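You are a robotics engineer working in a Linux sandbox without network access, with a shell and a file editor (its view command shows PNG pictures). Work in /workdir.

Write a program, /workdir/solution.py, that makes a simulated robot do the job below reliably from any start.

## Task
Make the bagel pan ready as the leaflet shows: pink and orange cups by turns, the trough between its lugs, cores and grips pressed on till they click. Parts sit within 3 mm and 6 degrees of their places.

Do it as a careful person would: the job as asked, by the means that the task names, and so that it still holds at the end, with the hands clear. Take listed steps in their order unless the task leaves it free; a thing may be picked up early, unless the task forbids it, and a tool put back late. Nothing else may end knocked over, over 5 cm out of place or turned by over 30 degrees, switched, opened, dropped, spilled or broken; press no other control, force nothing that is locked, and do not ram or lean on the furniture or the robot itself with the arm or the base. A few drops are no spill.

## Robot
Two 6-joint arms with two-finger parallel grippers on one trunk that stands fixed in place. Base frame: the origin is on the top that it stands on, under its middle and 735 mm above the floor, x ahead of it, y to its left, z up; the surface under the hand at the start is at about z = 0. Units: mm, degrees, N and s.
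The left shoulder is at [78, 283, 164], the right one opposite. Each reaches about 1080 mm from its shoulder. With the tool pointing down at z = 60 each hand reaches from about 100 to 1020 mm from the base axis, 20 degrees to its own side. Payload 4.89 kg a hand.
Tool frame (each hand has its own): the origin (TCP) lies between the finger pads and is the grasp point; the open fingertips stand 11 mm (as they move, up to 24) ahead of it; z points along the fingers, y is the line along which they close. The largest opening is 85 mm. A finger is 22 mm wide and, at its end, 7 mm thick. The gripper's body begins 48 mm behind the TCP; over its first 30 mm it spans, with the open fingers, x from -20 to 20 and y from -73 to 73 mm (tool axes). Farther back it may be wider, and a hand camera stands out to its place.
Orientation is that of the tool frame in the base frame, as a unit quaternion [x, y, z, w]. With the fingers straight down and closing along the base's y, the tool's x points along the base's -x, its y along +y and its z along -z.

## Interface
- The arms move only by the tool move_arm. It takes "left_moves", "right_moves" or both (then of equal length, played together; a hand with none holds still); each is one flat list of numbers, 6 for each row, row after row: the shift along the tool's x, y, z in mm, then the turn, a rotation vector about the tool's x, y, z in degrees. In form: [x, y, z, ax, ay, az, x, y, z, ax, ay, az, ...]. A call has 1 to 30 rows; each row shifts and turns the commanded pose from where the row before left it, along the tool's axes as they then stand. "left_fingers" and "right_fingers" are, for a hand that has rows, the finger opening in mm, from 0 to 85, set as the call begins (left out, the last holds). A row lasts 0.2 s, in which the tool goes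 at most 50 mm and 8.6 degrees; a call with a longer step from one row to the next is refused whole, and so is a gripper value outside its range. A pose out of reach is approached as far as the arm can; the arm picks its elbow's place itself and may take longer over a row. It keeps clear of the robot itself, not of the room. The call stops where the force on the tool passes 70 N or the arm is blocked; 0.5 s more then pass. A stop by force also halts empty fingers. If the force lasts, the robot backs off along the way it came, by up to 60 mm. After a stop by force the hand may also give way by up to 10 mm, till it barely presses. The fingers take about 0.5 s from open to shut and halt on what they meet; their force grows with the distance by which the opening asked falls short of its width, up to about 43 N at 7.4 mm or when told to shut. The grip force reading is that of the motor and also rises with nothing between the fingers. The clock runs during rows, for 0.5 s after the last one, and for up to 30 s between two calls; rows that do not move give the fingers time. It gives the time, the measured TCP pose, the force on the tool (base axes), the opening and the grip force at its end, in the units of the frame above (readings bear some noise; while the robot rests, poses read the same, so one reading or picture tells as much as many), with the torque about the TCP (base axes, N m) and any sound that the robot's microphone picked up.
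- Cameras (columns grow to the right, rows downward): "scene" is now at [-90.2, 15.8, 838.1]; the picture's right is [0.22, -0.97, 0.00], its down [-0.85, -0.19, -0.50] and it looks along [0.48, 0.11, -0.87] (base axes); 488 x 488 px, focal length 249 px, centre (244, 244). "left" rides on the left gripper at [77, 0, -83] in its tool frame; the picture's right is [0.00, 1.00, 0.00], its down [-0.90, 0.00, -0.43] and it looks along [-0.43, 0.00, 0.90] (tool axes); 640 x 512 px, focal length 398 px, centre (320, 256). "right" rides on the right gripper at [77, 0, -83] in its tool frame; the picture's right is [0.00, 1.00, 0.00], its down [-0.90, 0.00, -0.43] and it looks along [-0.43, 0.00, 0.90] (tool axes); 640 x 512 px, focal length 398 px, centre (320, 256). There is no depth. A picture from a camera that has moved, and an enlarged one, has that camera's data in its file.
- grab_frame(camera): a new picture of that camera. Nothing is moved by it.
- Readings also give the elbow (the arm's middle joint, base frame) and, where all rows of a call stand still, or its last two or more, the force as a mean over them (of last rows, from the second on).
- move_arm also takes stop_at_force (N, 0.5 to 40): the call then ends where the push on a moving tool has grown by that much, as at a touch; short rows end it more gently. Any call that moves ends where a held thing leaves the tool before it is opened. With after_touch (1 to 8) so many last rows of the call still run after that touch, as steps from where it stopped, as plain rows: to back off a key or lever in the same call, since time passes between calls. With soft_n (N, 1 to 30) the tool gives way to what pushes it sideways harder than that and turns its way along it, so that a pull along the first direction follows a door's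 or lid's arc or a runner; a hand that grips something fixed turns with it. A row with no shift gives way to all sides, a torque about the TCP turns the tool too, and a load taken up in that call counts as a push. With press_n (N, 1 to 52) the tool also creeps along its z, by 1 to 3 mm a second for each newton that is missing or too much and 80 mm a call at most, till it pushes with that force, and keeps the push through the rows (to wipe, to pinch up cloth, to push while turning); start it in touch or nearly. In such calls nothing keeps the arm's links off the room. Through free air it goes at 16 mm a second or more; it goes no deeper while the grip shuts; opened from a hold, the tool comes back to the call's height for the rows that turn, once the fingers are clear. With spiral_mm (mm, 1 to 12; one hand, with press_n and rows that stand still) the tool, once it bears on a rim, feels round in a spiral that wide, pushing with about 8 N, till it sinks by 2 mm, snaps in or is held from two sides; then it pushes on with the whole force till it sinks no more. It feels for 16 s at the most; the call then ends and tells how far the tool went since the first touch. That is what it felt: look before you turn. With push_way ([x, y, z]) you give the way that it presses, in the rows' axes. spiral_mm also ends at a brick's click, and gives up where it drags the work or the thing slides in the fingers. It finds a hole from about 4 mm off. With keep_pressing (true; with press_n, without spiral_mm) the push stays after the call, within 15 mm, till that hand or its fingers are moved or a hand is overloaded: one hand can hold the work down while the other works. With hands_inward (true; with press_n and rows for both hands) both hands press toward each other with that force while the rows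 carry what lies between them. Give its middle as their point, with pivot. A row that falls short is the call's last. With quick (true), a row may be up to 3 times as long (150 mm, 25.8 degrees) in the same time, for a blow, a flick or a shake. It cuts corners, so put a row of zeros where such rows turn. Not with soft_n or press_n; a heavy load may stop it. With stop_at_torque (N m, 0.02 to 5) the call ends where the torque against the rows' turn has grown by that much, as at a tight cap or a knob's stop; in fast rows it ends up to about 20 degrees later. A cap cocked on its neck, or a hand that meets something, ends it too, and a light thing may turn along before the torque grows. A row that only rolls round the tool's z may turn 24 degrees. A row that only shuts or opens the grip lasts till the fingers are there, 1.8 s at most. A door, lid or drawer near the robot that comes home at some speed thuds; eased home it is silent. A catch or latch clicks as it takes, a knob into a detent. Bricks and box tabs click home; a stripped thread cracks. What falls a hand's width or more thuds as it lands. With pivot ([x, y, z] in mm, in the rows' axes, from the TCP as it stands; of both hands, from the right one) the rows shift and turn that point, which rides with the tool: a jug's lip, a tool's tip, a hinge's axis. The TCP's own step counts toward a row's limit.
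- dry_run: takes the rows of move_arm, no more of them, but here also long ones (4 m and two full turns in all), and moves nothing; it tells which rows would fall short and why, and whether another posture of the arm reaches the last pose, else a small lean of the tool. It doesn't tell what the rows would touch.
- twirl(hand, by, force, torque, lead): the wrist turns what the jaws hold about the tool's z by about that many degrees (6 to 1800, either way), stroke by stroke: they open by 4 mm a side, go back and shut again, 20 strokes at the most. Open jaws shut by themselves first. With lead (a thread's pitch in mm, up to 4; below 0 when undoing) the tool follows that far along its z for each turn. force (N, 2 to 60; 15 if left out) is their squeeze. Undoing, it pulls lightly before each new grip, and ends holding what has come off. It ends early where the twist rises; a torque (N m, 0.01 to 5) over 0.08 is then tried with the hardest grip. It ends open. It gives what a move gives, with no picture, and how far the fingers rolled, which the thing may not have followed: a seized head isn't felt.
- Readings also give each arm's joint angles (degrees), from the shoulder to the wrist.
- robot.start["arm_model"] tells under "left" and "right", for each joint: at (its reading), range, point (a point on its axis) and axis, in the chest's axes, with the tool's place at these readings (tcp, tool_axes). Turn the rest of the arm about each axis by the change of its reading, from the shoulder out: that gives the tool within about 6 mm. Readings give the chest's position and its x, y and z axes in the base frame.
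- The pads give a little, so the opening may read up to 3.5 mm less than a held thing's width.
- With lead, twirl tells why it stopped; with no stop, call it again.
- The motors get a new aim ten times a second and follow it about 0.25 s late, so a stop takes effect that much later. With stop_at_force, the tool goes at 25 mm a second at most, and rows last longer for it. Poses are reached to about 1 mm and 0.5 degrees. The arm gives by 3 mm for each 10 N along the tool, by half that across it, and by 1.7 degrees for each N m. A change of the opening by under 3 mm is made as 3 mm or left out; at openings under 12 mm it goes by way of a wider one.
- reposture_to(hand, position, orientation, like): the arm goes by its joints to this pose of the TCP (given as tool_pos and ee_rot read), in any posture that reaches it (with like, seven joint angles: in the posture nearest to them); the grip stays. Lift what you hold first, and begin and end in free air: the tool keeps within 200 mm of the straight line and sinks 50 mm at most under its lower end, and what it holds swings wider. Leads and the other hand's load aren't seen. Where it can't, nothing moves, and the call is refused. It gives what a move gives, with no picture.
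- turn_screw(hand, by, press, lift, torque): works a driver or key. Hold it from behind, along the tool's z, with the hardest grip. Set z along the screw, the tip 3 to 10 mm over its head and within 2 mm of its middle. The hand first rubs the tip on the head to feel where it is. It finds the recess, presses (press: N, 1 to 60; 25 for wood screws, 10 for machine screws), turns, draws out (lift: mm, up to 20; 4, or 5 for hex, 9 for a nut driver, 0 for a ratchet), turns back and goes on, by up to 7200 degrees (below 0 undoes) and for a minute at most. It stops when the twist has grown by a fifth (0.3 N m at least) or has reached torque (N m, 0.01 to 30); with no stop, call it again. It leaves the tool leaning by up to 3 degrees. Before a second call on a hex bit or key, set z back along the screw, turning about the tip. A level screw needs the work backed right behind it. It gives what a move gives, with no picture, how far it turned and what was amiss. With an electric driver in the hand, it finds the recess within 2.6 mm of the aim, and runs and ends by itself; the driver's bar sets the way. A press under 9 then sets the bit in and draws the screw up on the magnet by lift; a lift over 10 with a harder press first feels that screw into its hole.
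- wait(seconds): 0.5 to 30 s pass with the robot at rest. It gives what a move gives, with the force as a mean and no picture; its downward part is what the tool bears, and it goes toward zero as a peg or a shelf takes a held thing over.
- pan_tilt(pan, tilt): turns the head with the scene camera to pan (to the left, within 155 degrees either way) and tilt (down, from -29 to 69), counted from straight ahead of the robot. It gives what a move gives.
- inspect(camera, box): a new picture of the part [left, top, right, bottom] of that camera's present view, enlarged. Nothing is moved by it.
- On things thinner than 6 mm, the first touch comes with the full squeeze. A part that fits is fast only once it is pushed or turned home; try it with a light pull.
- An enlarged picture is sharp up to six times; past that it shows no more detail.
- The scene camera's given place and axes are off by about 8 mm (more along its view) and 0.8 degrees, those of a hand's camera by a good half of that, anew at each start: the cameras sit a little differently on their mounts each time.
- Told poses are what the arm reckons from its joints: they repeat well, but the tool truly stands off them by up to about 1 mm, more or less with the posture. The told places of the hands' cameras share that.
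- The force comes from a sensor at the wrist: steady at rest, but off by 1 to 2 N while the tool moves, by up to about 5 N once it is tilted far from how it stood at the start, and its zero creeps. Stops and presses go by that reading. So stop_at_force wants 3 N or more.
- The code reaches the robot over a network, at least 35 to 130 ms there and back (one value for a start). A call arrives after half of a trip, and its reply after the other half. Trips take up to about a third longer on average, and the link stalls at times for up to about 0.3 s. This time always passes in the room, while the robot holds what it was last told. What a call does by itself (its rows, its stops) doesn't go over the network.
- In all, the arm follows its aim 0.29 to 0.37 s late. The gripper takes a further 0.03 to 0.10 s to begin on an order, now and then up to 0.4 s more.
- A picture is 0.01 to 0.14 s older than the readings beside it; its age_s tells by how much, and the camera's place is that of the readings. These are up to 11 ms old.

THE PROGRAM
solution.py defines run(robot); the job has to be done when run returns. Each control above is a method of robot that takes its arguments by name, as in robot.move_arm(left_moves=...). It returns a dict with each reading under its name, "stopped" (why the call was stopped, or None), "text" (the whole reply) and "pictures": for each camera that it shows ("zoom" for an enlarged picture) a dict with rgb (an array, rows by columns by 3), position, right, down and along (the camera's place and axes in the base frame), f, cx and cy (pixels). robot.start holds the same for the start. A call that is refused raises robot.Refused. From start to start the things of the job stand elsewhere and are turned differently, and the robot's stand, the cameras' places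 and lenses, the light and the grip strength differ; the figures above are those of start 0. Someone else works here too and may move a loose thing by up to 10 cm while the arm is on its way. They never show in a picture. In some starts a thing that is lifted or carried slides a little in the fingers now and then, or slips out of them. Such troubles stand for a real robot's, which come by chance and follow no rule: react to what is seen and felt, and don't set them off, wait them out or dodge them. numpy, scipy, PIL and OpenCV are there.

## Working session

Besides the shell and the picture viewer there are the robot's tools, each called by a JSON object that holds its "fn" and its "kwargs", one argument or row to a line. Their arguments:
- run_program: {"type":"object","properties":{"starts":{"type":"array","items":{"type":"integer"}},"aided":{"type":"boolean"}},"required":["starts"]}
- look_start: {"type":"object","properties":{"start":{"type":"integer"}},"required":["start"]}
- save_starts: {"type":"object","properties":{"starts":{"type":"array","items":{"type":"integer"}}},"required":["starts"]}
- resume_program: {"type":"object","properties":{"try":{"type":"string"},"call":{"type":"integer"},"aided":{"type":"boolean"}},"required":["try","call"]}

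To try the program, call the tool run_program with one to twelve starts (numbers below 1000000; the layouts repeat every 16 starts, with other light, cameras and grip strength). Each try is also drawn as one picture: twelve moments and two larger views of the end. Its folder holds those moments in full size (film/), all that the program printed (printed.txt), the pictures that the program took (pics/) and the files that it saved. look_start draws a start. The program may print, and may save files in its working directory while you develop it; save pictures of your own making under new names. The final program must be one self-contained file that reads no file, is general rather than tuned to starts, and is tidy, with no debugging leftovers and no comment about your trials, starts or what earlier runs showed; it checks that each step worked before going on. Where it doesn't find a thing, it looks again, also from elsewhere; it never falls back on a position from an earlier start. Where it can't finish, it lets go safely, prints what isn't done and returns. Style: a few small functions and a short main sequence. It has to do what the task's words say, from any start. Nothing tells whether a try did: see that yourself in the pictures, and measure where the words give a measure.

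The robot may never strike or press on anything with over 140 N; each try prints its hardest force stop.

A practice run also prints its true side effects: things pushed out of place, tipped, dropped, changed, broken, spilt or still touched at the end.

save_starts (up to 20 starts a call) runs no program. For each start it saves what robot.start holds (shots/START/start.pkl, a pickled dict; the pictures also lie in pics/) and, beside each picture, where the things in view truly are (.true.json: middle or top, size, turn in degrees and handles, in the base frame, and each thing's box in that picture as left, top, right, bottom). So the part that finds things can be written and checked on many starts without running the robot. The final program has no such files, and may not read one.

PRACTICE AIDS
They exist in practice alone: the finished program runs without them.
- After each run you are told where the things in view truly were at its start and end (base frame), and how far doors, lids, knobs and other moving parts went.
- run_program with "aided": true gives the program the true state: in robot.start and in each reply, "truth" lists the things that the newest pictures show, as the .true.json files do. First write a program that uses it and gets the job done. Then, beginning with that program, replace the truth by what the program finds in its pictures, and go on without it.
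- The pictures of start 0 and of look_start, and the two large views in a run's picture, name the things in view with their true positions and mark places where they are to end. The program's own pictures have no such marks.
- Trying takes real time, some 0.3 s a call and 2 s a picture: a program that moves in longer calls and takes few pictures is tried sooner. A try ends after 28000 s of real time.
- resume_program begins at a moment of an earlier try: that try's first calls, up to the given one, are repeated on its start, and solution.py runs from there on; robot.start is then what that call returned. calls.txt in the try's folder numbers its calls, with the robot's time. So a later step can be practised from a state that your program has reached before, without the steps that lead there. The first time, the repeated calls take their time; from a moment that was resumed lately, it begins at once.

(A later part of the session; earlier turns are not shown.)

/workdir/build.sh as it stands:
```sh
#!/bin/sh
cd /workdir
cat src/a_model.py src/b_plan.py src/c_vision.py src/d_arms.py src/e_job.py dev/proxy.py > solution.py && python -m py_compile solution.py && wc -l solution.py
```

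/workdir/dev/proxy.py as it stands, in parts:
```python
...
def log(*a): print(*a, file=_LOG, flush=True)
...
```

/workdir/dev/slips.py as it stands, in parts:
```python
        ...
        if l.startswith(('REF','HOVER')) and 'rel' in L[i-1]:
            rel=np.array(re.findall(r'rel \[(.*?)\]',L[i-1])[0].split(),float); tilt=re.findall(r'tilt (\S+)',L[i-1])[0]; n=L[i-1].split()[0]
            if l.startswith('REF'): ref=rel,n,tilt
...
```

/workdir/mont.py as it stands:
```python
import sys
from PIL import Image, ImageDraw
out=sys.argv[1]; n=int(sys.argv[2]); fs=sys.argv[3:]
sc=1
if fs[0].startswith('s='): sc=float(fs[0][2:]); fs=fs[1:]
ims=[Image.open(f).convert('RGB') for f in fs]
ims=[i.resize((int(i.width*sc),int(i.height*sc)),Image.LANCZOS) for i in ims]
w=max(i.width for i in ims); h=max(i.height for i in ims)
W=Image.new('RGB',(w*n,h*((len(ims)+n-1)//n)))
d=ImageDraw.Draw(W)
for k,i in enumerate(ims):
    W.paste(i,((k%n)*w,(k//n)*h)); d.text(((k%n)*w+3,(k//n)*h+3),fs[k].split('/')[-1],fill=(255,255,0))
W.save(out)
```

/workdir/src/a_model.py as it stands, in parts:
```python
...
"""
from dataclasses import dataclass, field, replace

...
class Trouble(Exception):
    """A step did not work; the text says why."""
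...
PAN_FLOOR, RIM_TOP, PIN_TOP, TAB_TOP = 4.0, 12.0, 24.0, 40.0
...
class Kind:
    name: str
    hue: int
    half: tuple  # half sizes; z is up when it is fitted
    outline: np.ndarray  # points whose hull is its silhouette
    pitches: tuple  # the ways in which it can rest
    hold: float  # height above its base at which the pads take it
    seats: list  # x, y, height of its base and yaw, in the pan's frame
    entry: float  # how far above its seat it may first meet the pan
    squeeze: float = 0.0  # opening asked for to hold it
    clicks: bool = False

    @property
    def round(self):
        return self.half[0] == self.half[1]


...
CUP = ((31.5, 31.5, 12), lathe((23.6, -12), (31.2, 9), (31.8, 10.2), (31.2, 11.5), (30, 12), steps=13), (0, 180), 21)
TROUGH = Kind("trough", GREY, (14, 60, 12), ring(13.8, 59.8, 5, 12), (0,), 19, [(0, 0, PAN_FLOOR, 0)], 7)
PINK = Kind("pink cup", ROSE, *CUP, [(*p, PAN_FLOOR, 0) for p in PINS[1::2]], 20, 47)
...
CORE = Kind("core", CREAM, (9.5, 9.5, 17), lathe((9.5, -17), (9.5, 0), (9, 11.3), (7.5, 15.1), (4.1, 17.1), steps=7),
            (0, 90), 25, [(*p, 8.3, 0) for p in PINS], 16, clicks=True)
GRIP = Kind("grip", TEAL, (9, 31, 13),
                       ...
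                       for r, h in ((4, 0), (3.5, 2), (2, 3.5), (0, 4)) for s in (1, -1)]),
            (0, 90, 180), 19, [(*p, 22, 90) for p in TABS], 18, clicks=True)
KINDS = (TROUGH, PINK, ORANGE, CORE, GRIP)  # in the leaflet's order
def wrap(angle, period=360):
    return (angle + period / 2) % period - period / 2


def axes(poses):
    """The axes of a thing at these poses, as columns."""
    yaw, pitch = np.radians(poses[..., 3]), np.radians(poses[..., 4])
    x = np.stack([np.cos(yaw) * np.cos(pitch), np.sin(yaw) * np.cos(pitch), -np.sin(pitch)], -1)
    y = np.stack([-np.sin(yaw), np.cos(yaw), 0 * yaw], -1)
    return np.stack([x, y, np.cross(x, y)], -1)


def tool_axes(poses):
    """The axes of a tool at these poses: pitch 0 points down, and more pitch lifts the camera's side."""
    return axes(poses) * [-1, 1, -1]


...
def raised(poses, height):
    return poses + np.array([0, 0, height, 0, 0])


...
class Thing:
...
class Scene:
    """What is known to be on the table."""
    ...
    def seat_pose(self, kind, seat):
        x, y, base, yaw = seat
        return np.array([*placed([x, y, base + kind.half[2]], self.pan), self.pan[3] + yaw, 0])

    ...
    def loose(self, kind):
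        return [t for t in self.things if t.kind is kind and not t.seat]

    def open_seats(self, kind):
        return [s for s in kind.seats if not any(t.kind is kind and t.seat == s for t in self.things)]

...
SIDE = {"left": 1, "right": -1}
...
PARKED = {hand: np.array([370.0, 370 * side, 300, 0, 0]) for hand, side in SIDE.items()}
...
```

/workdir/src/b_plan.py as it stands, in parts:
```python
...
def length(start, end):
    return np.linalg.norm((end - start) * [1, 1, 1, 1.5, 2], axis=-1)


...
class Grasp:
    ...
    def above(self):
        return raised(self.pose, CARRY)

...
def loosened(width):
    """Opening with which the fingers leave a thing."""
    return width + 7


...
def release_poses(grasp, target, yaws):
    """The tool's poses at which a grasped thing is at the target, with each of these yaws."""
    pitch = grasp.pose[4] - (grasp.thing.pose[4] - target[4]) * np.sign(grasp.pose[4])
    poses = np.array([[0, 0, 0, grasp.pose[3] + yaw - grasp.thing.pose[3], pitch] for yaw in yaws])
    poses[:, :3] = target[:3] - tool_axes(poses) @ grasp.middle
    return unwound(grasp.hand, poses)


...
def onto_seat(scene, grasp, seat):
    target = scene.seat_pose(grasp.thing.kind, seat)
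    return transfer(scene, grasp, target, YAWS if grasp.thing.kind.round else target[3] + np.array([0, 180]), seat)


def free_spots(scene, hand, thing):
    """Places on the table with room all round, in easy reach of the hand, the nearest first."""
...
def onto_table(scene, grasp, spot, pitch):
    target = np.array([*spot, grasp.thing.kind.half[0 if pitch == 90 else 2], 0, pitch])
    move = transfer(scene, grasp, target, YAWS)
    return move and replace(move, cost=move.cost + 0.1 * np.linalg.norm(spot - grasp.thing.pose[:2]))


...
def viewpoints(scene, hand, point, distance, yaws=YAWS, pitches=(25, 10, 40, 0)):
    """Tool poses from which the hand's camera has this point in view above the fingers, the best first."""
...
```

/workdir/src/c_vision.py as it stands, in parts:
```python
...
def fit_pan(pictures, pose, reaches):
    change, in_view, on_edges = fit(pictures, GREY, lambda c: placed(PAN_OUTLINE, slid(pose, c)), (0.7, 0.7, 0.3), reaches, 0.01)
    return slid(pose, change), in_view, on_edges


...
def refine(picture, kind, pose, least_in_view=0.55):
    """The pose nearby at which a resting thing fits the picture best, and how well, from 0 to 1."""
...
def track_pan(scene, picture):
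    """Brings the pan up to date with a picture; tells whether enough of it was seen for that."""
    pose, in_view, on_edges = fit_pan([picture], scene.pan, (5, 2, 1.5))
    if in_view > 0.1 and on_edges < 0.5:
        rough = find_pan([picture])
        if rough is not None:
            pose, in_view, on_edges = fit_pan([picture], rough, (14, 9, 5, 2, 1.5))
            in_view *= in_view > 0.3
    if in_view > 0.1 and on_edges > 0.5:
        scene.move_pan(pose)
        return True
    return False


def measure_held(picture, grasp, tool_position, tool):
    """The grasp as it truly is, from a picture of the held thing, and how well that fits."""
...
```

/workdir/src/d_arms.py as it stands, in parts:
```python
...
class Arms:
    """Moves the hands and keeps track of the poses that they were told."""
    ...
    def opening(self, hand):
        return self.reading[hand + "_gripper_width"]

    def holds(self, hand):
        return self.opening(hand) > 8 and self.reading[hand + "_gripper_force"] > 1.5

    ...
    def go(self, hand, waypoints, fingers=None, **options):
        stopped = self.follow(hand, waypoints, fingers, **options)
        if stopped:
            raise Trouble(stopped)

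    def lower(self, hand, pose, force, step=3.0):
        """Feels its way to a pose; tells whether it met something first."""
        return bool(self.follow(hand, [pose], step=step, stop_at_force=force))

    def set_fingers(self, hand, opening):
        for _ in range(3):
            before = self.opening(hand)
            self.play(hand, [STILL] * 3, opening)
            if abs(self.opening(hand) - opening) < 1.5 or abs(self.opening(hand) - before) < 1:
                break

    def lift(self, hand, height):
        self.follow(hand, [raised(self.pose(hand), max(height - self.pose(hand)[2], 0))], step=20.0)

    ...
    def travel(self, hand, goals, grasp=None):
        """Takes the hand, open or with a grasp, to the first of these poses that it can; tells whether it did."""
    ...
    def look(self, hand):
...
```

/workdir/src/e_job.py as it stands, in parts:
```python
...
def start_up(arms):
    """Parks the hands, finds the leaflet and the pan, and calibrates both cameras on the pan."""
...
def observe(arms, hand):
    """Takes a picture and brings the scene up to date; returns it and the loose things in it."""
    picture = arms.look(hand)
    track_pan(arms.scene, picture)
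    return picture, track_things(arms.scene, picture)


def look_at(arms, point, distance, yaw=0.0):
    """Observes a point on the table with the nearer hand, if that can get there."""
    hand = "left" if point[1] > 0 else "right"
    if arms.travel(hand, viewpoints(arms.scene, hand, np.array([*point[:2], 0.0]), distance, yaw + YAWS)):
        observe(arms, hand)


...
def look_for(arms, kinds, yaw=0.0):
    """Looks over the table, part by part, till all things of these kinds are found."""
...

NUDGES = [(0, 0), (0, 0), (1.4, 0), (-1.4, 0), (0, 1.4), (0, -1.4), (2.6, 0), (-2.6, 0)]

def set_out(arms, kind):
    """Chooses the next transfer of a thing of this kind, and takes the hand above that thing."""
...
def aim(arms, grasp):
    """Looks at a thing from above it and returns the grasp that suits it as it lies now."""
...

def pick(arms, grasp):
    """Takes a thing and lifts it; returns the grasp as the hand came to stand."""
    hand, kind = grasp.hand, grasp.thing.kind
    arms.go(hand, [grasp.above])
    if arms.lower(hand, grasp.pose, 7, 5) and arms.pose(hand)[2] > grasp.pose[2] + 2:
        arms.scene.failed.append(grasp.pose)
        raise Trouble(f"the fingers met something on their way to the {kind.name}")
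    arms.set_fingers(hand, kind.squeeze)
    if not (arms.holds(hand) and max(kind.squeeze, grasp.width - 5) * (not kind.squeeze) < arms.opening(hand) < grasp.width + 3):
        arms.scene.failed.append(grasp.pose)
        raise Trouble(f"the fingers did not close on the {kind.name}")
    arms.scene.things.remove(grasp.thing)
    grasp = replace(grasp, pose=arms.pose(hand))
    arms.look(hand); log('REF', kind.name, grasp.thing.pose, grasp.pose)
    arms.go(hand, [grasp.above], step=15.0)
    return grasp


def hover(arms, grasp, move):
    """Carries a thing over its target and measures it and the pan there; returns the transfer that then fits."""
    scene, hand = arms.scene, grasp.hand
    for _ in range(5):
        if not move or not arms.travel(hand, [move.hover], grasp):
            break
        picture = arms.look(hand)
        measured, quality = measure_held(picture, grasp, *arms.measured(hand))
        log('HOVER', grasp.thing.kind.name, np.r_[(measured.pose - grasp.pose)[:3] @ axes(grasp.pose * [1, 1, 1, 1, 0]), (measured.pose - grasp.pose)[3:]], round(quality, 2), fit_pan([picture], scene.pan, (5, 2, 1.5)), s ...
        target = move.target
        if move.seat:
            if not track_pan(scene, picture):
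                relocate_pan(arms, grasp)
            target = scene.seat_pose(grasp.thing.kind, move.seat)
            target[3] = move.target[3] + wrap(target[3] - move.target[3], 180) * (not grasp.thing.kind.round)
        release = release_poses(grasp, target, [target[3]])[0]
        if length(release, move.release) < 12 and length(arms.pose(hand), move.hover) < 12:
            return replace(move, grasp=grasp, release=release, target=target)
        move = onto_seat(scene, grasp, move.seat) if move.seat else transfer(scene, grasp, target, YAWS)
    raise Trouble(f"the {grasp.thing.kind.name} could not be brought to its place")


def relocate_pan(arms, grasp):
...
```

```bash
cd /workdir && grep -v " dry " runs/017_start0/log.txt | awk '$1>=179 && $1<=190' | sed -E 's/ +/ /g; s/\[ /[/g'| cut -c1-170;  grep -v " dry " runs/017_start1/log.txt | awk '$1>=203 && $1<=214' | sed -E 's/ +/ /g; s/\[ /[/g'| cut -c1-170; python3 mont.py pics/a.png 3 runs/017_start0/p183.png runs/017_start0/p187.png runs/017_start7/p323.png runs/017_start1/p207.png runs/017_start1/p211.png runs/017_start7/p346.png
```

```text
179 t234.5 left n2 {} [209.6, 332.0, 82.5] F [-0.1, -1.2, 0.5] w 74.4 0.1
180 t237.6 left n12 {'stop_at_force': 7} [210.2, 332.0, 28.7] F [-0.6, -0.2, 0.6] w 74.4 0.1
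181 t239.2 left n3 {'left_fingers': 47.0} [211.0, 331.6, 30.0] F [-0.2, -2.1, 5.3] w 49.9 8.5
182 t240.5 left n3 {'left_fingers': 47.0} [211.0, 331.6, 30.0] F [-0.1, -2.1, 5.3] w 49.9 7.9
183 look left [210.32 331.76 28.84 -14.91 29.99] pink ring cup [205.0, 333.0, 12.0] yaw -89.0 tilt 0 rel [-3.68 -0.2 18.66]
184 t242.6 left n5 {} [210.1, 331.4, 82.6] F [-0.6, -0.6, -0.4] w 49.7 6.8
186 t245.4 left n9 {} [270.7, 29.5, 82.7] F [0.3, 0.7, 0.8] w 49.9 8.0
187 look left [271.02 30.01 82.84 -30.16 30.03] pink ring cup [267.0, 32.0, 65.0] yaw -106.0 tilt 10 rel [-5.02 0.21 17.55]
188 t247.2 left n4 {} [271.1, 31.0, 58.7] F [-0.1, -0.7, 0.4] w 48.9 7.6
189 t249.6 left n21 {'stop_at_force': 4} [271.7, 30.8, 49.1] F [-0.3, -0.6, -0.3] w 48.9 7.6 stopped in row 9 (left hand): the force on the tool changed by as much as was
190 t251.3 left n5 {} [271.2, 31.0, 83.4] F [-0.3, -0.6, -0.7] w 48.9 7.9
203 t273.1 left n2 {} [352.1, 174.6, 84.0] F [0.1, -0.4, 0.3] w 74.0 0.0
204 t276.3 left n12 {'stop_at_force': 7} [351.5, 174.7, 29.9] F [0.8, -0.5, 0.3] w 74.0 0.1
205 t278.6 left n3 {'left_fingers': 47.0} [351.2, 174.7, 31.0] F [-0.2, 0.3, 2.7] w 49.2 7.7
206 t279.9 left n3 {'left_fingers': 47.0} [351.2, 174.7, 31.0] F [-0.3, 0.2, 3.1] w 49.2 7.6
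207 look left [351.17 174.75 30.05 15.02 0.06] orange ring cup [351.0, 174.0, 12.0] yaw -88.0 tilt 0 rel [0.34 -0.67 19. ]
208 t281.9 left n5 {} [350.8, 174.7, 83.8] F [-0.2, -0.2, -0.1] w 49.2 7.1
210 t284.5 left n9 {} [392.5, -113.1, 85.0] F [0.6, 0.5, 1.8] w 49.2 7.4
211 look left [392.59 -112.69 84.38 32.82 0.07] orange ring cup [390.0, -116.0, 67.0] yaw -69.0 tilt 16 rel [3.6 -1.11 18.01]
212 t287.0 left n4 {} [395.1, -112.5, 63.7] F [4.0, 2.4, 8.4] w 49.2 7.3
213 t288.4 left n24 {'stop_at_force': 4} [394.9, -112.7, 64.4] F [2.5, 0.5, 3.9] w 49.2 6.7 stopped in row 4 (left hand): the force on the tool changed by as much as was 
214 t289.7 left n3 {} [393.0, -112.5, 83.0] F [0.3, 0.3, -0.5] w 49.6 5.4
```

View /workdir/pics/a.png

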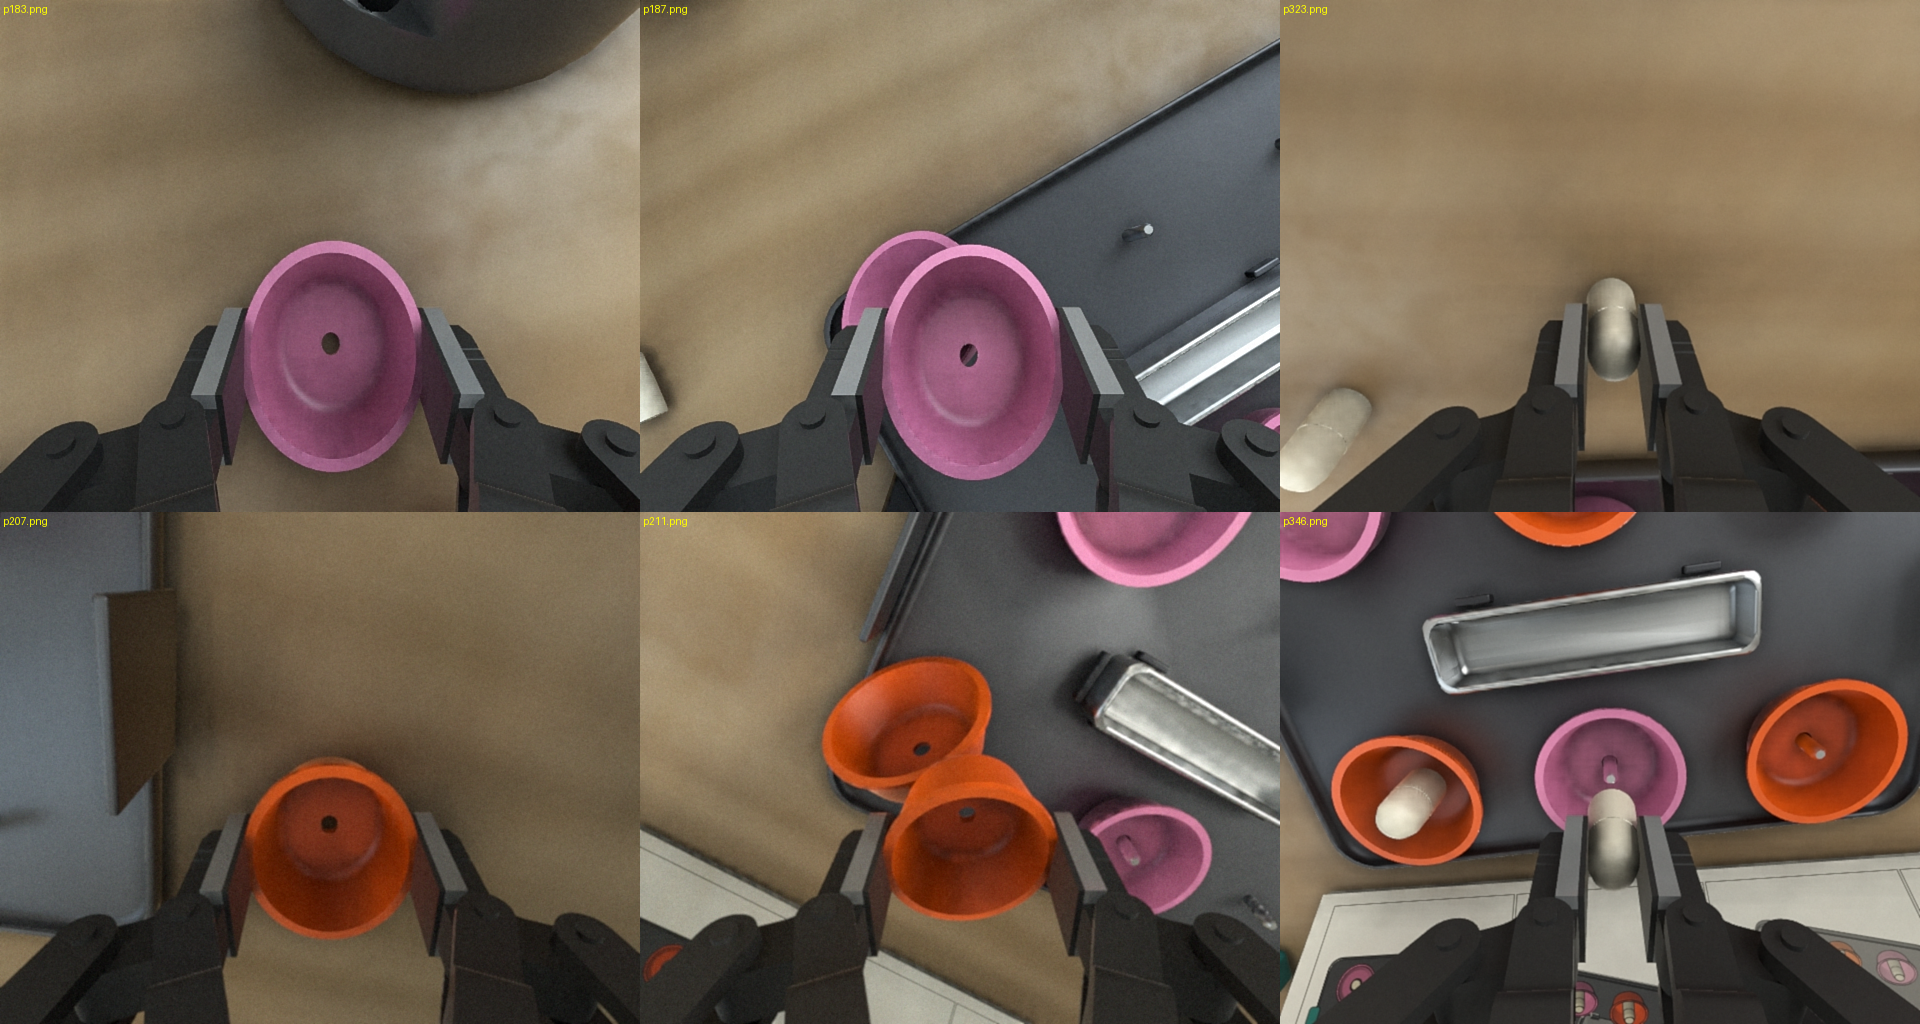

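```bash
cd /workdir && python3 - <<'EOF'
p='src/a_model.py'; s=open(p).read()
s=s.replace('''    squeeze: float = 0.0  # opening asked for to hold it
''','''    push: float  # force with which it is slid onto its seat
    squeeze: float = 0.0  # opening asked for to hold it
''')
s=s.replace("[(0, 0, PAN_FLOOR, 0)], 7)","[(0, 0, PAN_FLOOR, 0)], 7, 4)").replace("20, 47)","20, 7, 47)").replace("16, clicks=True","16, 8, clicks=True").replace("18, clicks=True","18, 8, clicks=True")
open(p,'w').write(s)

p='src/c_vision.py'; s=open(p).read()
s=s.replace("    if in_view > 0.1 and on_edges < 0.5:","    if in_view > 0.04 and on_edges < 0.5:").replace("    if in_view > 0.1 and on_edges > 0.5:","    if in_view > 0.04 and on_edges > 0.5:")
open(p,'w').write(s)

p='src/e_job.py'; s=open(p).read()
s=s[:s.index("def pick(arms")]+'''def pick(arms, grasp):
    """Takes a thing and lifts it; returns the grasp as the hand came to stand."""
    hand, kind = grasp.hand, grasp.thing.kind
    arms.go(hand, [grasp.above])
    arms.lower(hand, grasp.pose, 7, 5)
    if arms.pose(hand)[2] < grasp.pose[2] + 2:
        arms.set_fingers(hand, kind.squeeze)
    if not (arms.holds(hand) and (kind.squeeze or grasp.width - 5) < arms.opening(hand) < grasp.width + 3):
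        arms.scene.failed.append(grasp.pose)
        let_go(arms, grasp, grasp.above[2])
        raise Trouble(f"the fingers did not get hold of the {kind.name}")
    arms.scene.things.remove(grasp.thing)
    miss = (arms.measured(hand)[0] - grasp.pose[:3]) @ tool_axes(grasp.pose)
    grasp = replace(grasp, pose=grasp.pose + [*tool_axes(grasp.pose) @ (miss * [1, 0, 1]), 0, 0])
    arms.look(hand); log('REF', kind.name, grasp.thing.pose, grasp.pose)
    arms.lift(hand, grasp.above[2])
    return grasp


def let_go(arms, grasp, height):
    arms.set_fingers(grasp.hand, loosened(grasp.width))
    arms.lift(grasp.hand, height)
    arms.set_fingers(grasp.hand, 85)


def carry(arms, move):
    """Takes a held thing above its target."""
    if not (move and arms.holds(move.grasp.hand) and arms.travel(move.grasp.hand, [move.hover], move.grasp)):
        raise Trouble("a part could not be carried to its place")


def line_up(arms, move):
    """Carries a thing over its seat and measures it and the pan there; returns the transfer that then fits."""
    scene, grasp, seat = arms.scene, move.grasp, move.seat
    hand, kind = grasp.hand, grasp.thing.kind
    for _ in range(4):
        carry(arms, move)
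        picture = arms.look(hand)
        measured, quality = measure_held(picture, grasp, *arms.measured(hand))
        log('HOVER', kind.name, np.r_[(measured.pose - grasp.pose)[:3] @ axes(grasp.pose * [1, 1, 1, 1, 0]), (measured.pose - grasp.pose)[3:]], round(quality, 2), fit_pan([picture], scene.pan, (5, 2, 1.5)), scene.pan)
        seen = track_pan(scene, picture)
        if not seen:
            relocate_pan(arms, grasp)
        target = scene.seat_pose(kind, seat)
        target[3] = move.target[3] + wrap(target[3] - move.target[3], 180) * (not kind.round)
        release = release_poses(grasp, target, [target[3]])[0]
        if length(release, move.release) < (12 if seen else 3):
            move = replace(move, grasp=grasp, release=release, target=target)
            if not seen:
                carry(arms, move)
            return move
        move = onto_seat(scene, grasp, seat)
    raise Trouble(f"the {kind.name} could not be lined up with its seat")


def relocate_pan(arms, grasp):
    scene, hand = arms.scene, grasp.hand
    for distance in (300, 400):
        if arms.travel(hand, viewpoints(scene, hand, scene.pan[:3], distance), grasp):
            picture = arms.look(hand)
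            measure_held(picture, grasp, *arms.measured(hand))
            if track_pan(scene, picture):
                return
    raise Trouble("the pan was not found again")


def insert(arms, move, nudge):
    """Lowers a thing onto its seat and presses it home if it has to click; tells whether it went in."""
    hand, kind, clicks = move.grasp.hand, move.grasp.thing.kind, arms.clicks
    release = move.release + [*axes(move.target) @ [*nudge, 0], 0, 0]
    arms.go(hand, [raised(release, kind.entry + 5)], step=10.0)
    for _ in range(2 if kind.squeeze else 1):
        arms.lower(hand, raised(release, -4), kind.push, 1.5)
        log('insert', kind.name, nudge, arms.pose(hand) - release)
        if arms.pose(hand)[2] < release[2] + 0.35 * kind.entry:
            break
    else:
        return False
    for force in (22, 32) if kind.clicks else ():
        if arms.clicks == clicks:
            arms.lower(hand, raised(arms.pose(hand), -force / 2), force, 1.5)
    return arms.clicks > clicks or not kind.clicks


def put_on_seat(arms, move):
    hand, kind = move.grasp.hand, move.grasp.thing.kind
    for nudge in NUDGES:
        move = line_up(arms, move)
        if insert(arms, move, nudge) and arms.holds(hand):
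            let_go(arms, move.grasp, move.hover[2])
            arms.scene.things.append(Thing(kind, move.target, move.seat))
            return
        arms.lift(hand, move.hover[2])
    raise Trouble(f"the {kind.name} does not go onto its seat")


def put_on_table(arms, move):
    hand = move.grasp.hand
    carry(arms, move)
    arms.look(hand); log('HOVER table')
    arms.go(hand, [raised(move.release, 20)], step=10.0)
    arms.lower(hand, raised(move.release, -6), 4)
    let_go(arms, move.grasp, move.hover[2])
    arms.scene.things.append(Thing(move.grasp.thing.kind, move.target))


def put_aside(arms, grasp):
    """Puts a held thing back on the table as it lay; failing that, on whatever is under it."""
    scene, hand, thing = arms.scene, grasp.hand, grasp.thing
    arms.lift(hand, grasp.above[2])
    for move in filter(None, (onto_table(scene, grasp, spot, thing.pose[4]) for spot in free_spots(scene, hand, thing))):
        with suppress(Trouble):
            return put_on_table(arms, move)
    if arms.holds(hand):
        arms.lower(hand, raised(arms.pose(hand), grasp.pose[2] - arms.pose(hand)[2]), 4)
    let_go(arms, grasp, grasp.above[2])


def is_seated(picture, thing):
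    pose, quality = refine(picture, thing.kind, thing.pose, 0.3)
    log('seated', thing.kind.name, pose - thing.pose, round(quality, 2))
    return quality > 0.4 and np.linalg.norm(pose[:2] - thing.pose[:2]) < 3


def bring_one(arms, kind):
    """Brings a thing of this kind onto a seat, or a step nearer to that."""
    move = set_out(arms, kind)
    log('MOVE', kind.name, move.grasp.hand, move.grasp.thing.pose, move.grasp.pose, '->', move.target, move.release, move.seat, round(move.cost))
    grasp = pick(arms, aim(arms, move.grasp))
    move = replace(move, grasp=grasp, release=release_poses(grasp, move.target, [move.target[3]])[0])
    try:
        (put_on_seat if move.seat else put_on_table)(arms, move)
    except Trouble as trouble:
        log('TROUBLE0', trouble)
        put_aside(arms, grasp)
        raise
    finally:
        picture, _ = observe(arms, grasp.hand)
    if move.seat:
        is_seated(picture, [t for t in arms.scene.things if t.seat][-1])


def run(robot):
    scene = Scene()
    arms = Arms(robot, scene)
    start_up(arms)
    look_for(arms, KINDS)
    log('THINGS', [(t.kind.name, t.pose) for t in scene.things])
    for kind in KINDS:
        troubles = 0
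        while scene.open_seats(kind) and troubles < 4:
            try:
                if not scene.loose(kind):
                    look_for(arms, [kind])
                bring_one(arms, kind)
            except Trouble as trouble:
                troubles += 1
                log('TROUBLE', trouble); print(trouble)
    for hand in SIDE:
        look_at(arms, scene.pan[:2] + [0, SIDE[hand] * 1], 300)
        arms.travel(hand, [PARKED[hand]])
'''
s=s.replace("NUDGES = [(0, 0), (0, 0), (1.4, 0), (-1.4, 0), (0, 1.4), (0, -1.4), (2.6, 0), (-2.6, 0)]","NUDGES = [(0, 0), (0, 0), (0, 1.3), (0, -1.3), (1.3, 0), (-1.3, 0), (0, 2.6), (0, -2.6)]")
open(p,'w').write(s)
p='src/a_model.py'; s=open(p).read()
s=s.replace("from dataclasses import","from contextlib import suppress\nfrom dataclasses import")
open(p,'w').write(s)
EOF
cat > dev/summ.sh <<'EOF'
#!/bin/bash
# usage: summ.sh RUN
for d in /workdir/runs/$1_start*; do python3 - $d <<'PY'
import sys,re
d=sys.argv[1]; out=''
for l in open(d+'/log.txt'):
    if l.startswith('MOVE'): out+=' | '+l.split()[1][0]+l.split(' [')[0].split()[-1][0].upper()+('' if 'None' not in l else '*')
    elif l.startswith('insert'): out+=' %.0f'%float(re.findall(r'\[(.*?)\]',l)[0].split()[2])
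    elif l.startswith('TROUBLE '): out+=' {'+l[8:60].strip()+'}'
    elif 'heard' in l: out+=' '+re.findall(r'heard: (\w+)',l)[0].replace('snap','!')
    elif l.startswith('real'): out+=' '+l.strip()
    if 'left the tool' in l and l[0].isdigit(): out+=' LOST@'+l.split()[0]
print(d.split('/')[-1],out)
PY
done
EOF
chmod +x dev/summ.sh; ./build.sh
```

```text
1322 solution.py
```

{"fn": "run_program", "kwargs": {
  "starts": [2,3,4,5,8,9],
  "aided": true
}}

```text
start 2: the program ran to its end; ended at 622 s after 418 calls; force stops 0; side effects: none; picture: runs/019_start2/film.png
truly, at the start (base frame, mm): bagel pan middle [235.0, 30.0, 20.0], turned 12.0 degrees; pink ring cup middle [180.0, 229.0, 12.0], turned -83.0 degrees; orange ring cup middle [328.0, 239.0, 12.0], turned -94.0 degrees; pink ring cup middle [358.0, 345.0, 12.0], turned -87.0 degrees; orange ring cup middle [241.0, 367.0, 12.0], turned -101.0 degrees; pink ring cup middle [437.0, 224.0, 12.0], turned -85.0 degrees; orange ring cup middle [525.0, 277.0, 12.0], turned -104.0 degrees; steam trough middle [379.0, -269.0, 12.0], turned -90.0 degrees; handle grip middle [440.0, -208.0, 9.0], turned 161.0 degrees; handle grip middle [536.0, -299.0, 13.0], turned -91.0 degrees; leaflet middle [588.0, 0.0, 133.0], turned -90.0 degrees
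truly, at the end (base frame, mm): bagel pan middle [235.0, 30.0, 20.0], turned 12.0 degrees; pink ring cup middle [137.0, 71.0, 16.0], turned -97.0 degrees; orange ring cup middle [223.0, 88.0, 16.0], turned -31.0 degrees; pink ring cup middle [248.0, -29.0, 16.0], turned -143.0 degrees; orange ring cup middle [161.0, -46.0, 16.0], turned -148.0 degrees; pink ring cup middle [309.0, 106.0, 16.0], turned -8.0 degrees; orange ring cup middle [334.0, -11.0, 16.0], turned -91.0 degrees; steam trough middle [235.0, 30.0, 16.0], turned -168.0 degrees; centre core middle [248.0, -29.0, 26.0], turned -90.0 degrees; centre core middle [223.0, 89.0, 26.0], turned -107.0 degrees; centre core middle [137.0, 71.0, 26.0], turned 113.0 degrees; centre core middle [309.0, 107.0, 26.0], turned -93.0 degrees; centre core middle [334.0, -11.0, 26.0], turned -105.0 degrees; centre core middle [162.0, -47.0, 26.0], turned -130.0 degrees; handle grip middle [92.0, 0.0, 35.0], turned -167.0 degrees; handle grip middle [379.0, 60.0, 35.0], turned -168.0 degrees

start 3: the program ran to its end; ended at 791 s after 545 calls; force stops 0; side effects: none; picture: runs/019_start3/film.png
truly, at the start (base frame, mm): bagel pan middle [238.0, 3.0, 20.0], turned -88.0 degrees; pink ring cup middle [57.0, 247.0, 12.0], turned -102.0 degrees; orange ring cup middle [175.0, 230.0, 12.0], turned 22.0 degrees; pink ring cup middle [250.0, 325.0, 12.0], turned -99.0 degrees; orange ring cup middle [153.0, 329.0, 12.0], turned -85.0 degrees; pink ring cup middle [318.0, 221.0, 12.0], turned -100.0 degrees; orange ring cup middle [376.0, 344.0, 12.0], turned -101.0 degrees; steam trough middle [264.0, -281.0, 12.0], turned -97.0 degrees; centre core middle [-4.0, -84.0, 10.0], turned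 80.0 degrees; centre core middle [41.0, -167.0, 10.0], turned 170.0 degrees; centre core middle [100.0, -231.0, 17.0], turned -129.0 degrees; centre core middle [148.0, -262.0, 17.0], turned -102.0 degrees; handle grip middle [268.0, -181.0, 13.0], turned -106.0 degrees; handle grip middle [442.0, -213.0, 13.0], turned -58.0 degrees; leaflet middle [469.0, 42.0, 133.0], turned -90.0 degrees
truly, at the end (base frame, mm): bagel pan middle [239.0, 4.0, 20.0], turned -88.0 degrees; pink ring cup middle [175.0, 90.0, 16.0], turned -57.0 degrees; orange ring cup middle [295.0, 94.0, 16.0], turned 64.0 degrees; pink ring cup middle [182.0, -86.0, 16.0], turned -87.0 degrees; orange ring cup middle [179.0, 2.0, 16.0], turned -57.0 degrees; pink ring cup middle [298.0, 6.0, 16.0], turned -96.0 degrees; orange ring cup middle [301.0, -82.0, 16.0], turned -53.0 degrees; steam trough middle [238.0, 4.0, 16.0], turned -88.0 degrees; centre core middle [179.0, 2.0, 26.0], turned 61.0 degrees; centre core middle [295.0, 94.0, 26.0], turned -61.0 degrees; centre core middle [176.0, 90.0, 26.0], turned -59.0 degrees; centre core middle [302.0, -82.0, 26.0], turned -103.0 degrees; centre core middle [299.0, 6.0, 26.0], turned -123.0 degrees; centre core middle [182.0, -86.0, 26.0], turned 115.0 degrees; handle grip middle [233.0, 150.0, 35.0], turned -88.0 degrees; handle grip middle [244.0, -143.0, 35.0], turned 92.0 degrees

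start 4: the program crashed; ended at 58 s after 42 calls; force stops 0; side effects: none; picture: runs/019_start4/film.png
truly, at the start (base frame, mm): bagel pan middle [322.0, 64.0, 20.0], turned -80.0 degrees; pink ring cup middle [249.0, 292.0, 12.0], turned -89.0 degrees; orange ring cup middle [341.0, 288.0, 12.0], turned -83.0 degrees; pink ring cup middle [398.0, 390.0, 12.0], turned -90.0 degrees; orange ring cup middle [240.0, 388.0, 12.0], turned -102.0 degrees; pink ring cup middle [458.0, 286.0, 12.0], turned -99.0 degrees; orange ring cup middle [567.0, 386.0, 12.0], turned -94.0 degrees; steam trough middle [416.0, -225.0, 12.0], turned -96.0 degrees; centre core middle [361.0, -128.0, 10.0], turned 8.0 degrees; centre core middle [476.0, -178.0, 17.0], turned -91.0 degrees; handle grip middle [589.0, -175.0, 13.0], turned -115.0 degrees; handle grip middle [488.0, -280.0, 13.0], turned -63.0 degrees; leaflet middle [610.0, 79.0, 133.0], turned -89.0 degrees
truly, at the end (base frame, mm): bagel pan middle [322.0, 64.0, 20.0], turned -80.0 degrees; pink ring cup middle [249.0, 292.0, 12.0], turned -89.0 degrees; orange ring cup middle [341.0, 288.0, 12.0], turned -83.0 degrees; pink ring cup middle [398.0, 390.0, 12.0], turned -90.0 degrees; orange ring cup middle [240.0, 388.0, 12.0], turned -102.0 degrees; pink ring cup middle [458.0, 286.0, 12.0], turned -99.0 degrees; orange ring cup middle [567.0, 386.0, 12.0], turned -94.0 degrees; steam trough middle [416.0, -225.0, 12.0], turned -96.0 degrees; centre core middle [361.0, -128.0, 10.0], turned 8.0 degrees; centre core middle [285.0, -153.0, 17.0], turned -59.0 degrees; centre core middle [341.0, -166.0, 17.0], turned -93.0 degrees; centre core middle [476.0, -178.0, 17.0], turned -91.0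 degrees; handle grip middle [488.0, -280.0, 13.0], turned -63.0 degrees; leaflet middle [610.0, 79.0, 133.0], turned -89.0 degrees
Traceback (most recent call last):
  File "solution.py", line 1322, in run
    t = _time.time(); _run(_Proxy(robot)); log('real', round(_time.time() - t), 'cpu', round(_time.process_time()))
                      ~~~~^^^^^^^^^^^^^^^
  File "solution.py", line 1269, in run
    start_up(arms)
    ~~~~~~~~^^^^^^
  File "solution.py", line 1030, in start_up
    calibrate_hand(arms, hand, pictures[hand])
    ~~~~~~~~~~~~~~^^^^^^^^^^^^^^^^^^^^^^^^^^^^
  File "solution.py", line 1050, in calibrate_hand
    raise Trouble(f"the {hand} camera could not be calibrated on the pan")
<run_path>.Trouble: the right camera could not be calibrated on the pan

start 5: the program ran to its end; ended at 519 s after 371 calls; force stops 0; side effects: none; picture: runs/019_start5/film.png
truly, at the start (base frame, mm): bagel pan middle [277.0, -45.0, 20.0], turned -86.0 degrees; pink ring cup middle [198.0, 170.0, 12.0], turned -63.0 degrees; orange ring cup middle [334.0, 187.0, 12.0], turned -101.0 degrees; pink ring cup middle [354.0, 304.0, 12.0], turned -72.0 degrees; orange ring cup middle [257.0, 305.0, 12.0], turned -115.0 degrees; pink ring cup middle [425.0, 184.0, 12.0], turned 73.0 degrees; orange ring cup middle [453.0, 291.0, 12.0], turned -71.0 degrees; steam trough middle [366.0, -366.0, 12.0], turned -72.0 degrees; centre core middle [264.0, -279.0, 17.0], turned -77.0 degrees; centre core middle [352.0, -253.0, 10.0], turned 76.0 degrees; centre core middle [283.0, -335.0, 17.0], turned -107.0 degrees; handle grip middle [479.0, -296.0, 13.0], turned -96.0 degrees; handle grip middle [479.0, -363.0, 13.0], turned -116.0 degrees;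 leaflet middle [592.0, -27.0, 133.0], turned -90.0 degrees
truly, at the end (base frame, mm): bagel pan middle [277.0, -45.0, 20.0], turned -86.0 degrees; pink ring cup middle [223.0, -137.0, 16.0], turned -61.0 degrees; orange ring cup middle [330.0, 47.0, 16.0], turned -119.0 degrees; pink ring cup middle [336.0, -40.0, 16.0], turned -73.0 degrees; orange ring cup middle [217.0, -49.0, 16.0], turned -86.0 degrees; pink ring cup middle [452.0, 128.0, 12.0], turned 72.0 degrees; orange ring cup middle [343.0, -128.0, 16.0], turned -42.0 degrees; steam trough middle [277.0, -44.0, 16.0], turned -86.0 degrees; centre core middle [343.0, -128.0, 26.0], turned -77.0 degrees; centre core middle [330.0, 47.0, 26.0], turned -105.0 degrees; centre core middle [217.0, -49.0, 26.0], turned -71.0 degrees; centre core middle [210.0, 39.0, 26.0], turned -68.0 degrees; centre core middle [337.0, -40.0, 26.0], turned -115.0 degrees; centre core middle [223.0, -137.0, 26.0], turned -71.0 degrees; handle grip middle [287.0, -191.0, 35.0], turned -87.0 degrees; handle grip middle [266.0, 101.0, 35.0], turned -86.0 degrees
the pink cup is not where it was
the arm fell short
stopped in row 10 (right hand): the arm was blocked (hand on something outside); the commanded pose is now the measured one
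stopped in row 3 (right hand): the arm was blocked (hand on something outside); the commanded pose is now the measured one
the fingers did not get hold of the core

start 8: the program ran to its end; ended at 650 s after 452 calls; force stops 0; side effects: none; picture: runs/019_start8/film.png
truly, at the start (base frame, mm): bagel pan middle [341.0, 11.0, 20.0], turned 90.0 degrees; pink ring cup middle [213.0, 252.0, 12.0], turned -69.0 degrees; orange ring cup middle [373.0, 233.0, 12.0], turned -106.0 degrees; pink ring cup middle [401.0, 325.0, 12.0], turned -92.0 degrees; orange ring cup middle [230.0, 351.0, 12.0], turned -95.0 degrees; pink ring cup middle [497.0, 188.0, 12.0], turned -91.0 degrees; orange ring cup middle [600.0, 314.0, 12.0], turned -56.0 degrees; steam trough middle [429.0, -300.0, 12.0], turned -82.0 degrees; centre core middle [282.0, -219.0, 10.0], turned 42.0 degrees; handle grip middle [463.0, -181.0, 13.0], turned -103.0 degrees; handle grip middle [523.0, -263.0, 9.0], turned 170.0 degrees; leaflet middle [644.0, 7.0, 133.0], turned -89.0 degrees
truly, at the end (base frame, mm): bagel pan middle [341.0, 11.0, 20.0], turned 89.0 degrees; pink ring cup middle [282.0, 99.0, 16.0], turned -82.0 degrees; orange ring cup middle [400.0, -78.0, 16.0], turned -133.0 degrees; pink ring cup middle [401.0, 10.0, 16.0], turned -91.0 degrees; orange ring cup middle [281.0, 11.0, 16.0], turned -67.0 degrees; pink ring cup middle [280.0, -77.0, 16.0], turned -101.0 degrees; orange ring cup middle [402.0, 98.0, 16.0], turned -58.0 degrees; steam trough middle [341.0, 11.0, 16.0], turned -90.0 degrees; centre core middle [401.0, 10.0, 26.0], turned -79.0 degrees; centre core middle [400.0, -78.0, 26.0], turned -80.0 degrees; centre core middle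 [281.0, 11.0, 26.0], turned -103.0 degrees; centre core middle [280.0, -77.0, 26.0], turned 80.0 degrees; centre core middle [402.0, 98.0, 26.0], turned -81.0 degrees; centre core middle [282.0, 99.0, 26.0], turned -94.0 degrees; handle grip middle [343.0, 157.0, 35.0], turned -91.0 degrees; handle grip middle [470.0, -326.0, 9.0], turned 180.0 degrees
a part could not be carried to its place
stopped in row 16 (right hand): the arm was blocked (hand on something outside); the commanded pose is now the measured one
stopped in row 3 (right hand): the arm was blocked (hand on something outside); the commanded pose is now the measured one
stopped in row 2 (right hand): the arm was blocked (hand on something outside); the commanded pose is now the measured one
stopped in row 2 (right hand): the arm was blocked (hand on something outside); the commanded pose is now the measured one

start 9: the program ran to its end; ended at 1121 s after 721 calls; force stops 0; side effects: none; picture: runs/019_start9/film.png
truly, at the start (base frame, mm): bagel pan middle [274.0, 105.0, 20.0], turned -81.0 degrees; pink ring cup middle [216.0, 322.0, 12.0], turned -96.0 degrees; orange ring cup middle [315.0, 325.0, 12.0], turned -97.0 degrees; pink ring cup middle [344.0, 444.0, 12.0], turned -75.0 degrees; orange ring cup middle [228.0, 460.0, 12.0], turned 179.0 degrees; pink ring cup middle [407.0, 328.0, 12.0], turned -29.0 degrees; orange ring cup middle [448.0, 456.0, 12.0], turned -84.0 degrees; steam trough middle [384.0, -210.0, 12.0], turned -96.0 degrees; centre core middle [242.0, -223.0, 10.0], turned 103.0 degrees; centre core middle [297.0, -291.0, 10.0], turned 128.0 degrees; handle grip middle [447.0, -76.0, 9.0], turned -16.0 degrees; handle grip middle [556.0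, -133.0, 13.0], turned -106.0 degrees; leaflet middle [595.0, 177.0, 133.0], turned -89.0 degrees
truly, at the end (base frame, mm): bagel pan middle [274.0, 102.0, 20.0], turned -82.0 degrees; pink ring cup middle [202.0, 181.0, 16.0], turned -83.0 degrees; orange ring cup middle [321.0, 198.0, 16.0], turned -78.0 degrees; pink ring cup middle [227.0, 6.0, 16.0], turned -49.0 degrees; orange ring cup middle [242.0, 461.0, 12.0], turned -141.0 degrees; pink ring cup middle [334.0, 111.0, 16.0], turned -34.0 degrees; orange ring cup middle [346.0, 24.0, 16.0], turned -92.0 degrees; steam trough middle [274.0, 103.0, 16.0], turned -81.0 degrees; centre core middle [334.0, 111.0, 26.0], turned -124.0 degrees; centre core middle [228.0, 6.0, 26.0], turned -94.0 degrees; centre core middle [242.0, -223.0, 10.0], turned 103.0 degrees; centre core middle [346.0, 24.0, 26.0], turned -81.0 degrees; centre core middle [321.0, 198.0, 26.0], turned -139.0 degrees; centre core middle [320.0, -276.0, 17.0], turned -73.0 degrees; handle grip middle [394.0, -124.0, 9.0], turned 180.0 degrees; handle grip middle [296.0, -43.0, 35.0], turned -82.0 degrees
a part could not be carried to its place
a part could not be carried to its place
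a part could not be carried to its place
a part could not be carried to its place
the core does not go onto its seat
the core does not go onto its seat
the core does not go onto its seat
the core does not go onto its seat
stopped in row 15 (right hand): the arm was blocked; the commanded pose is now the measured one
stopped in row 2 (right hand): the arm was blocked (hand on something outside); the commanded pose is now the measured one
stopped in row 2 (right hand): the arm was blocked; the commanded pose is now the measured one
stopped in row 2 (right hand): the arm was blocked; the commanded pose is now the measured one
```

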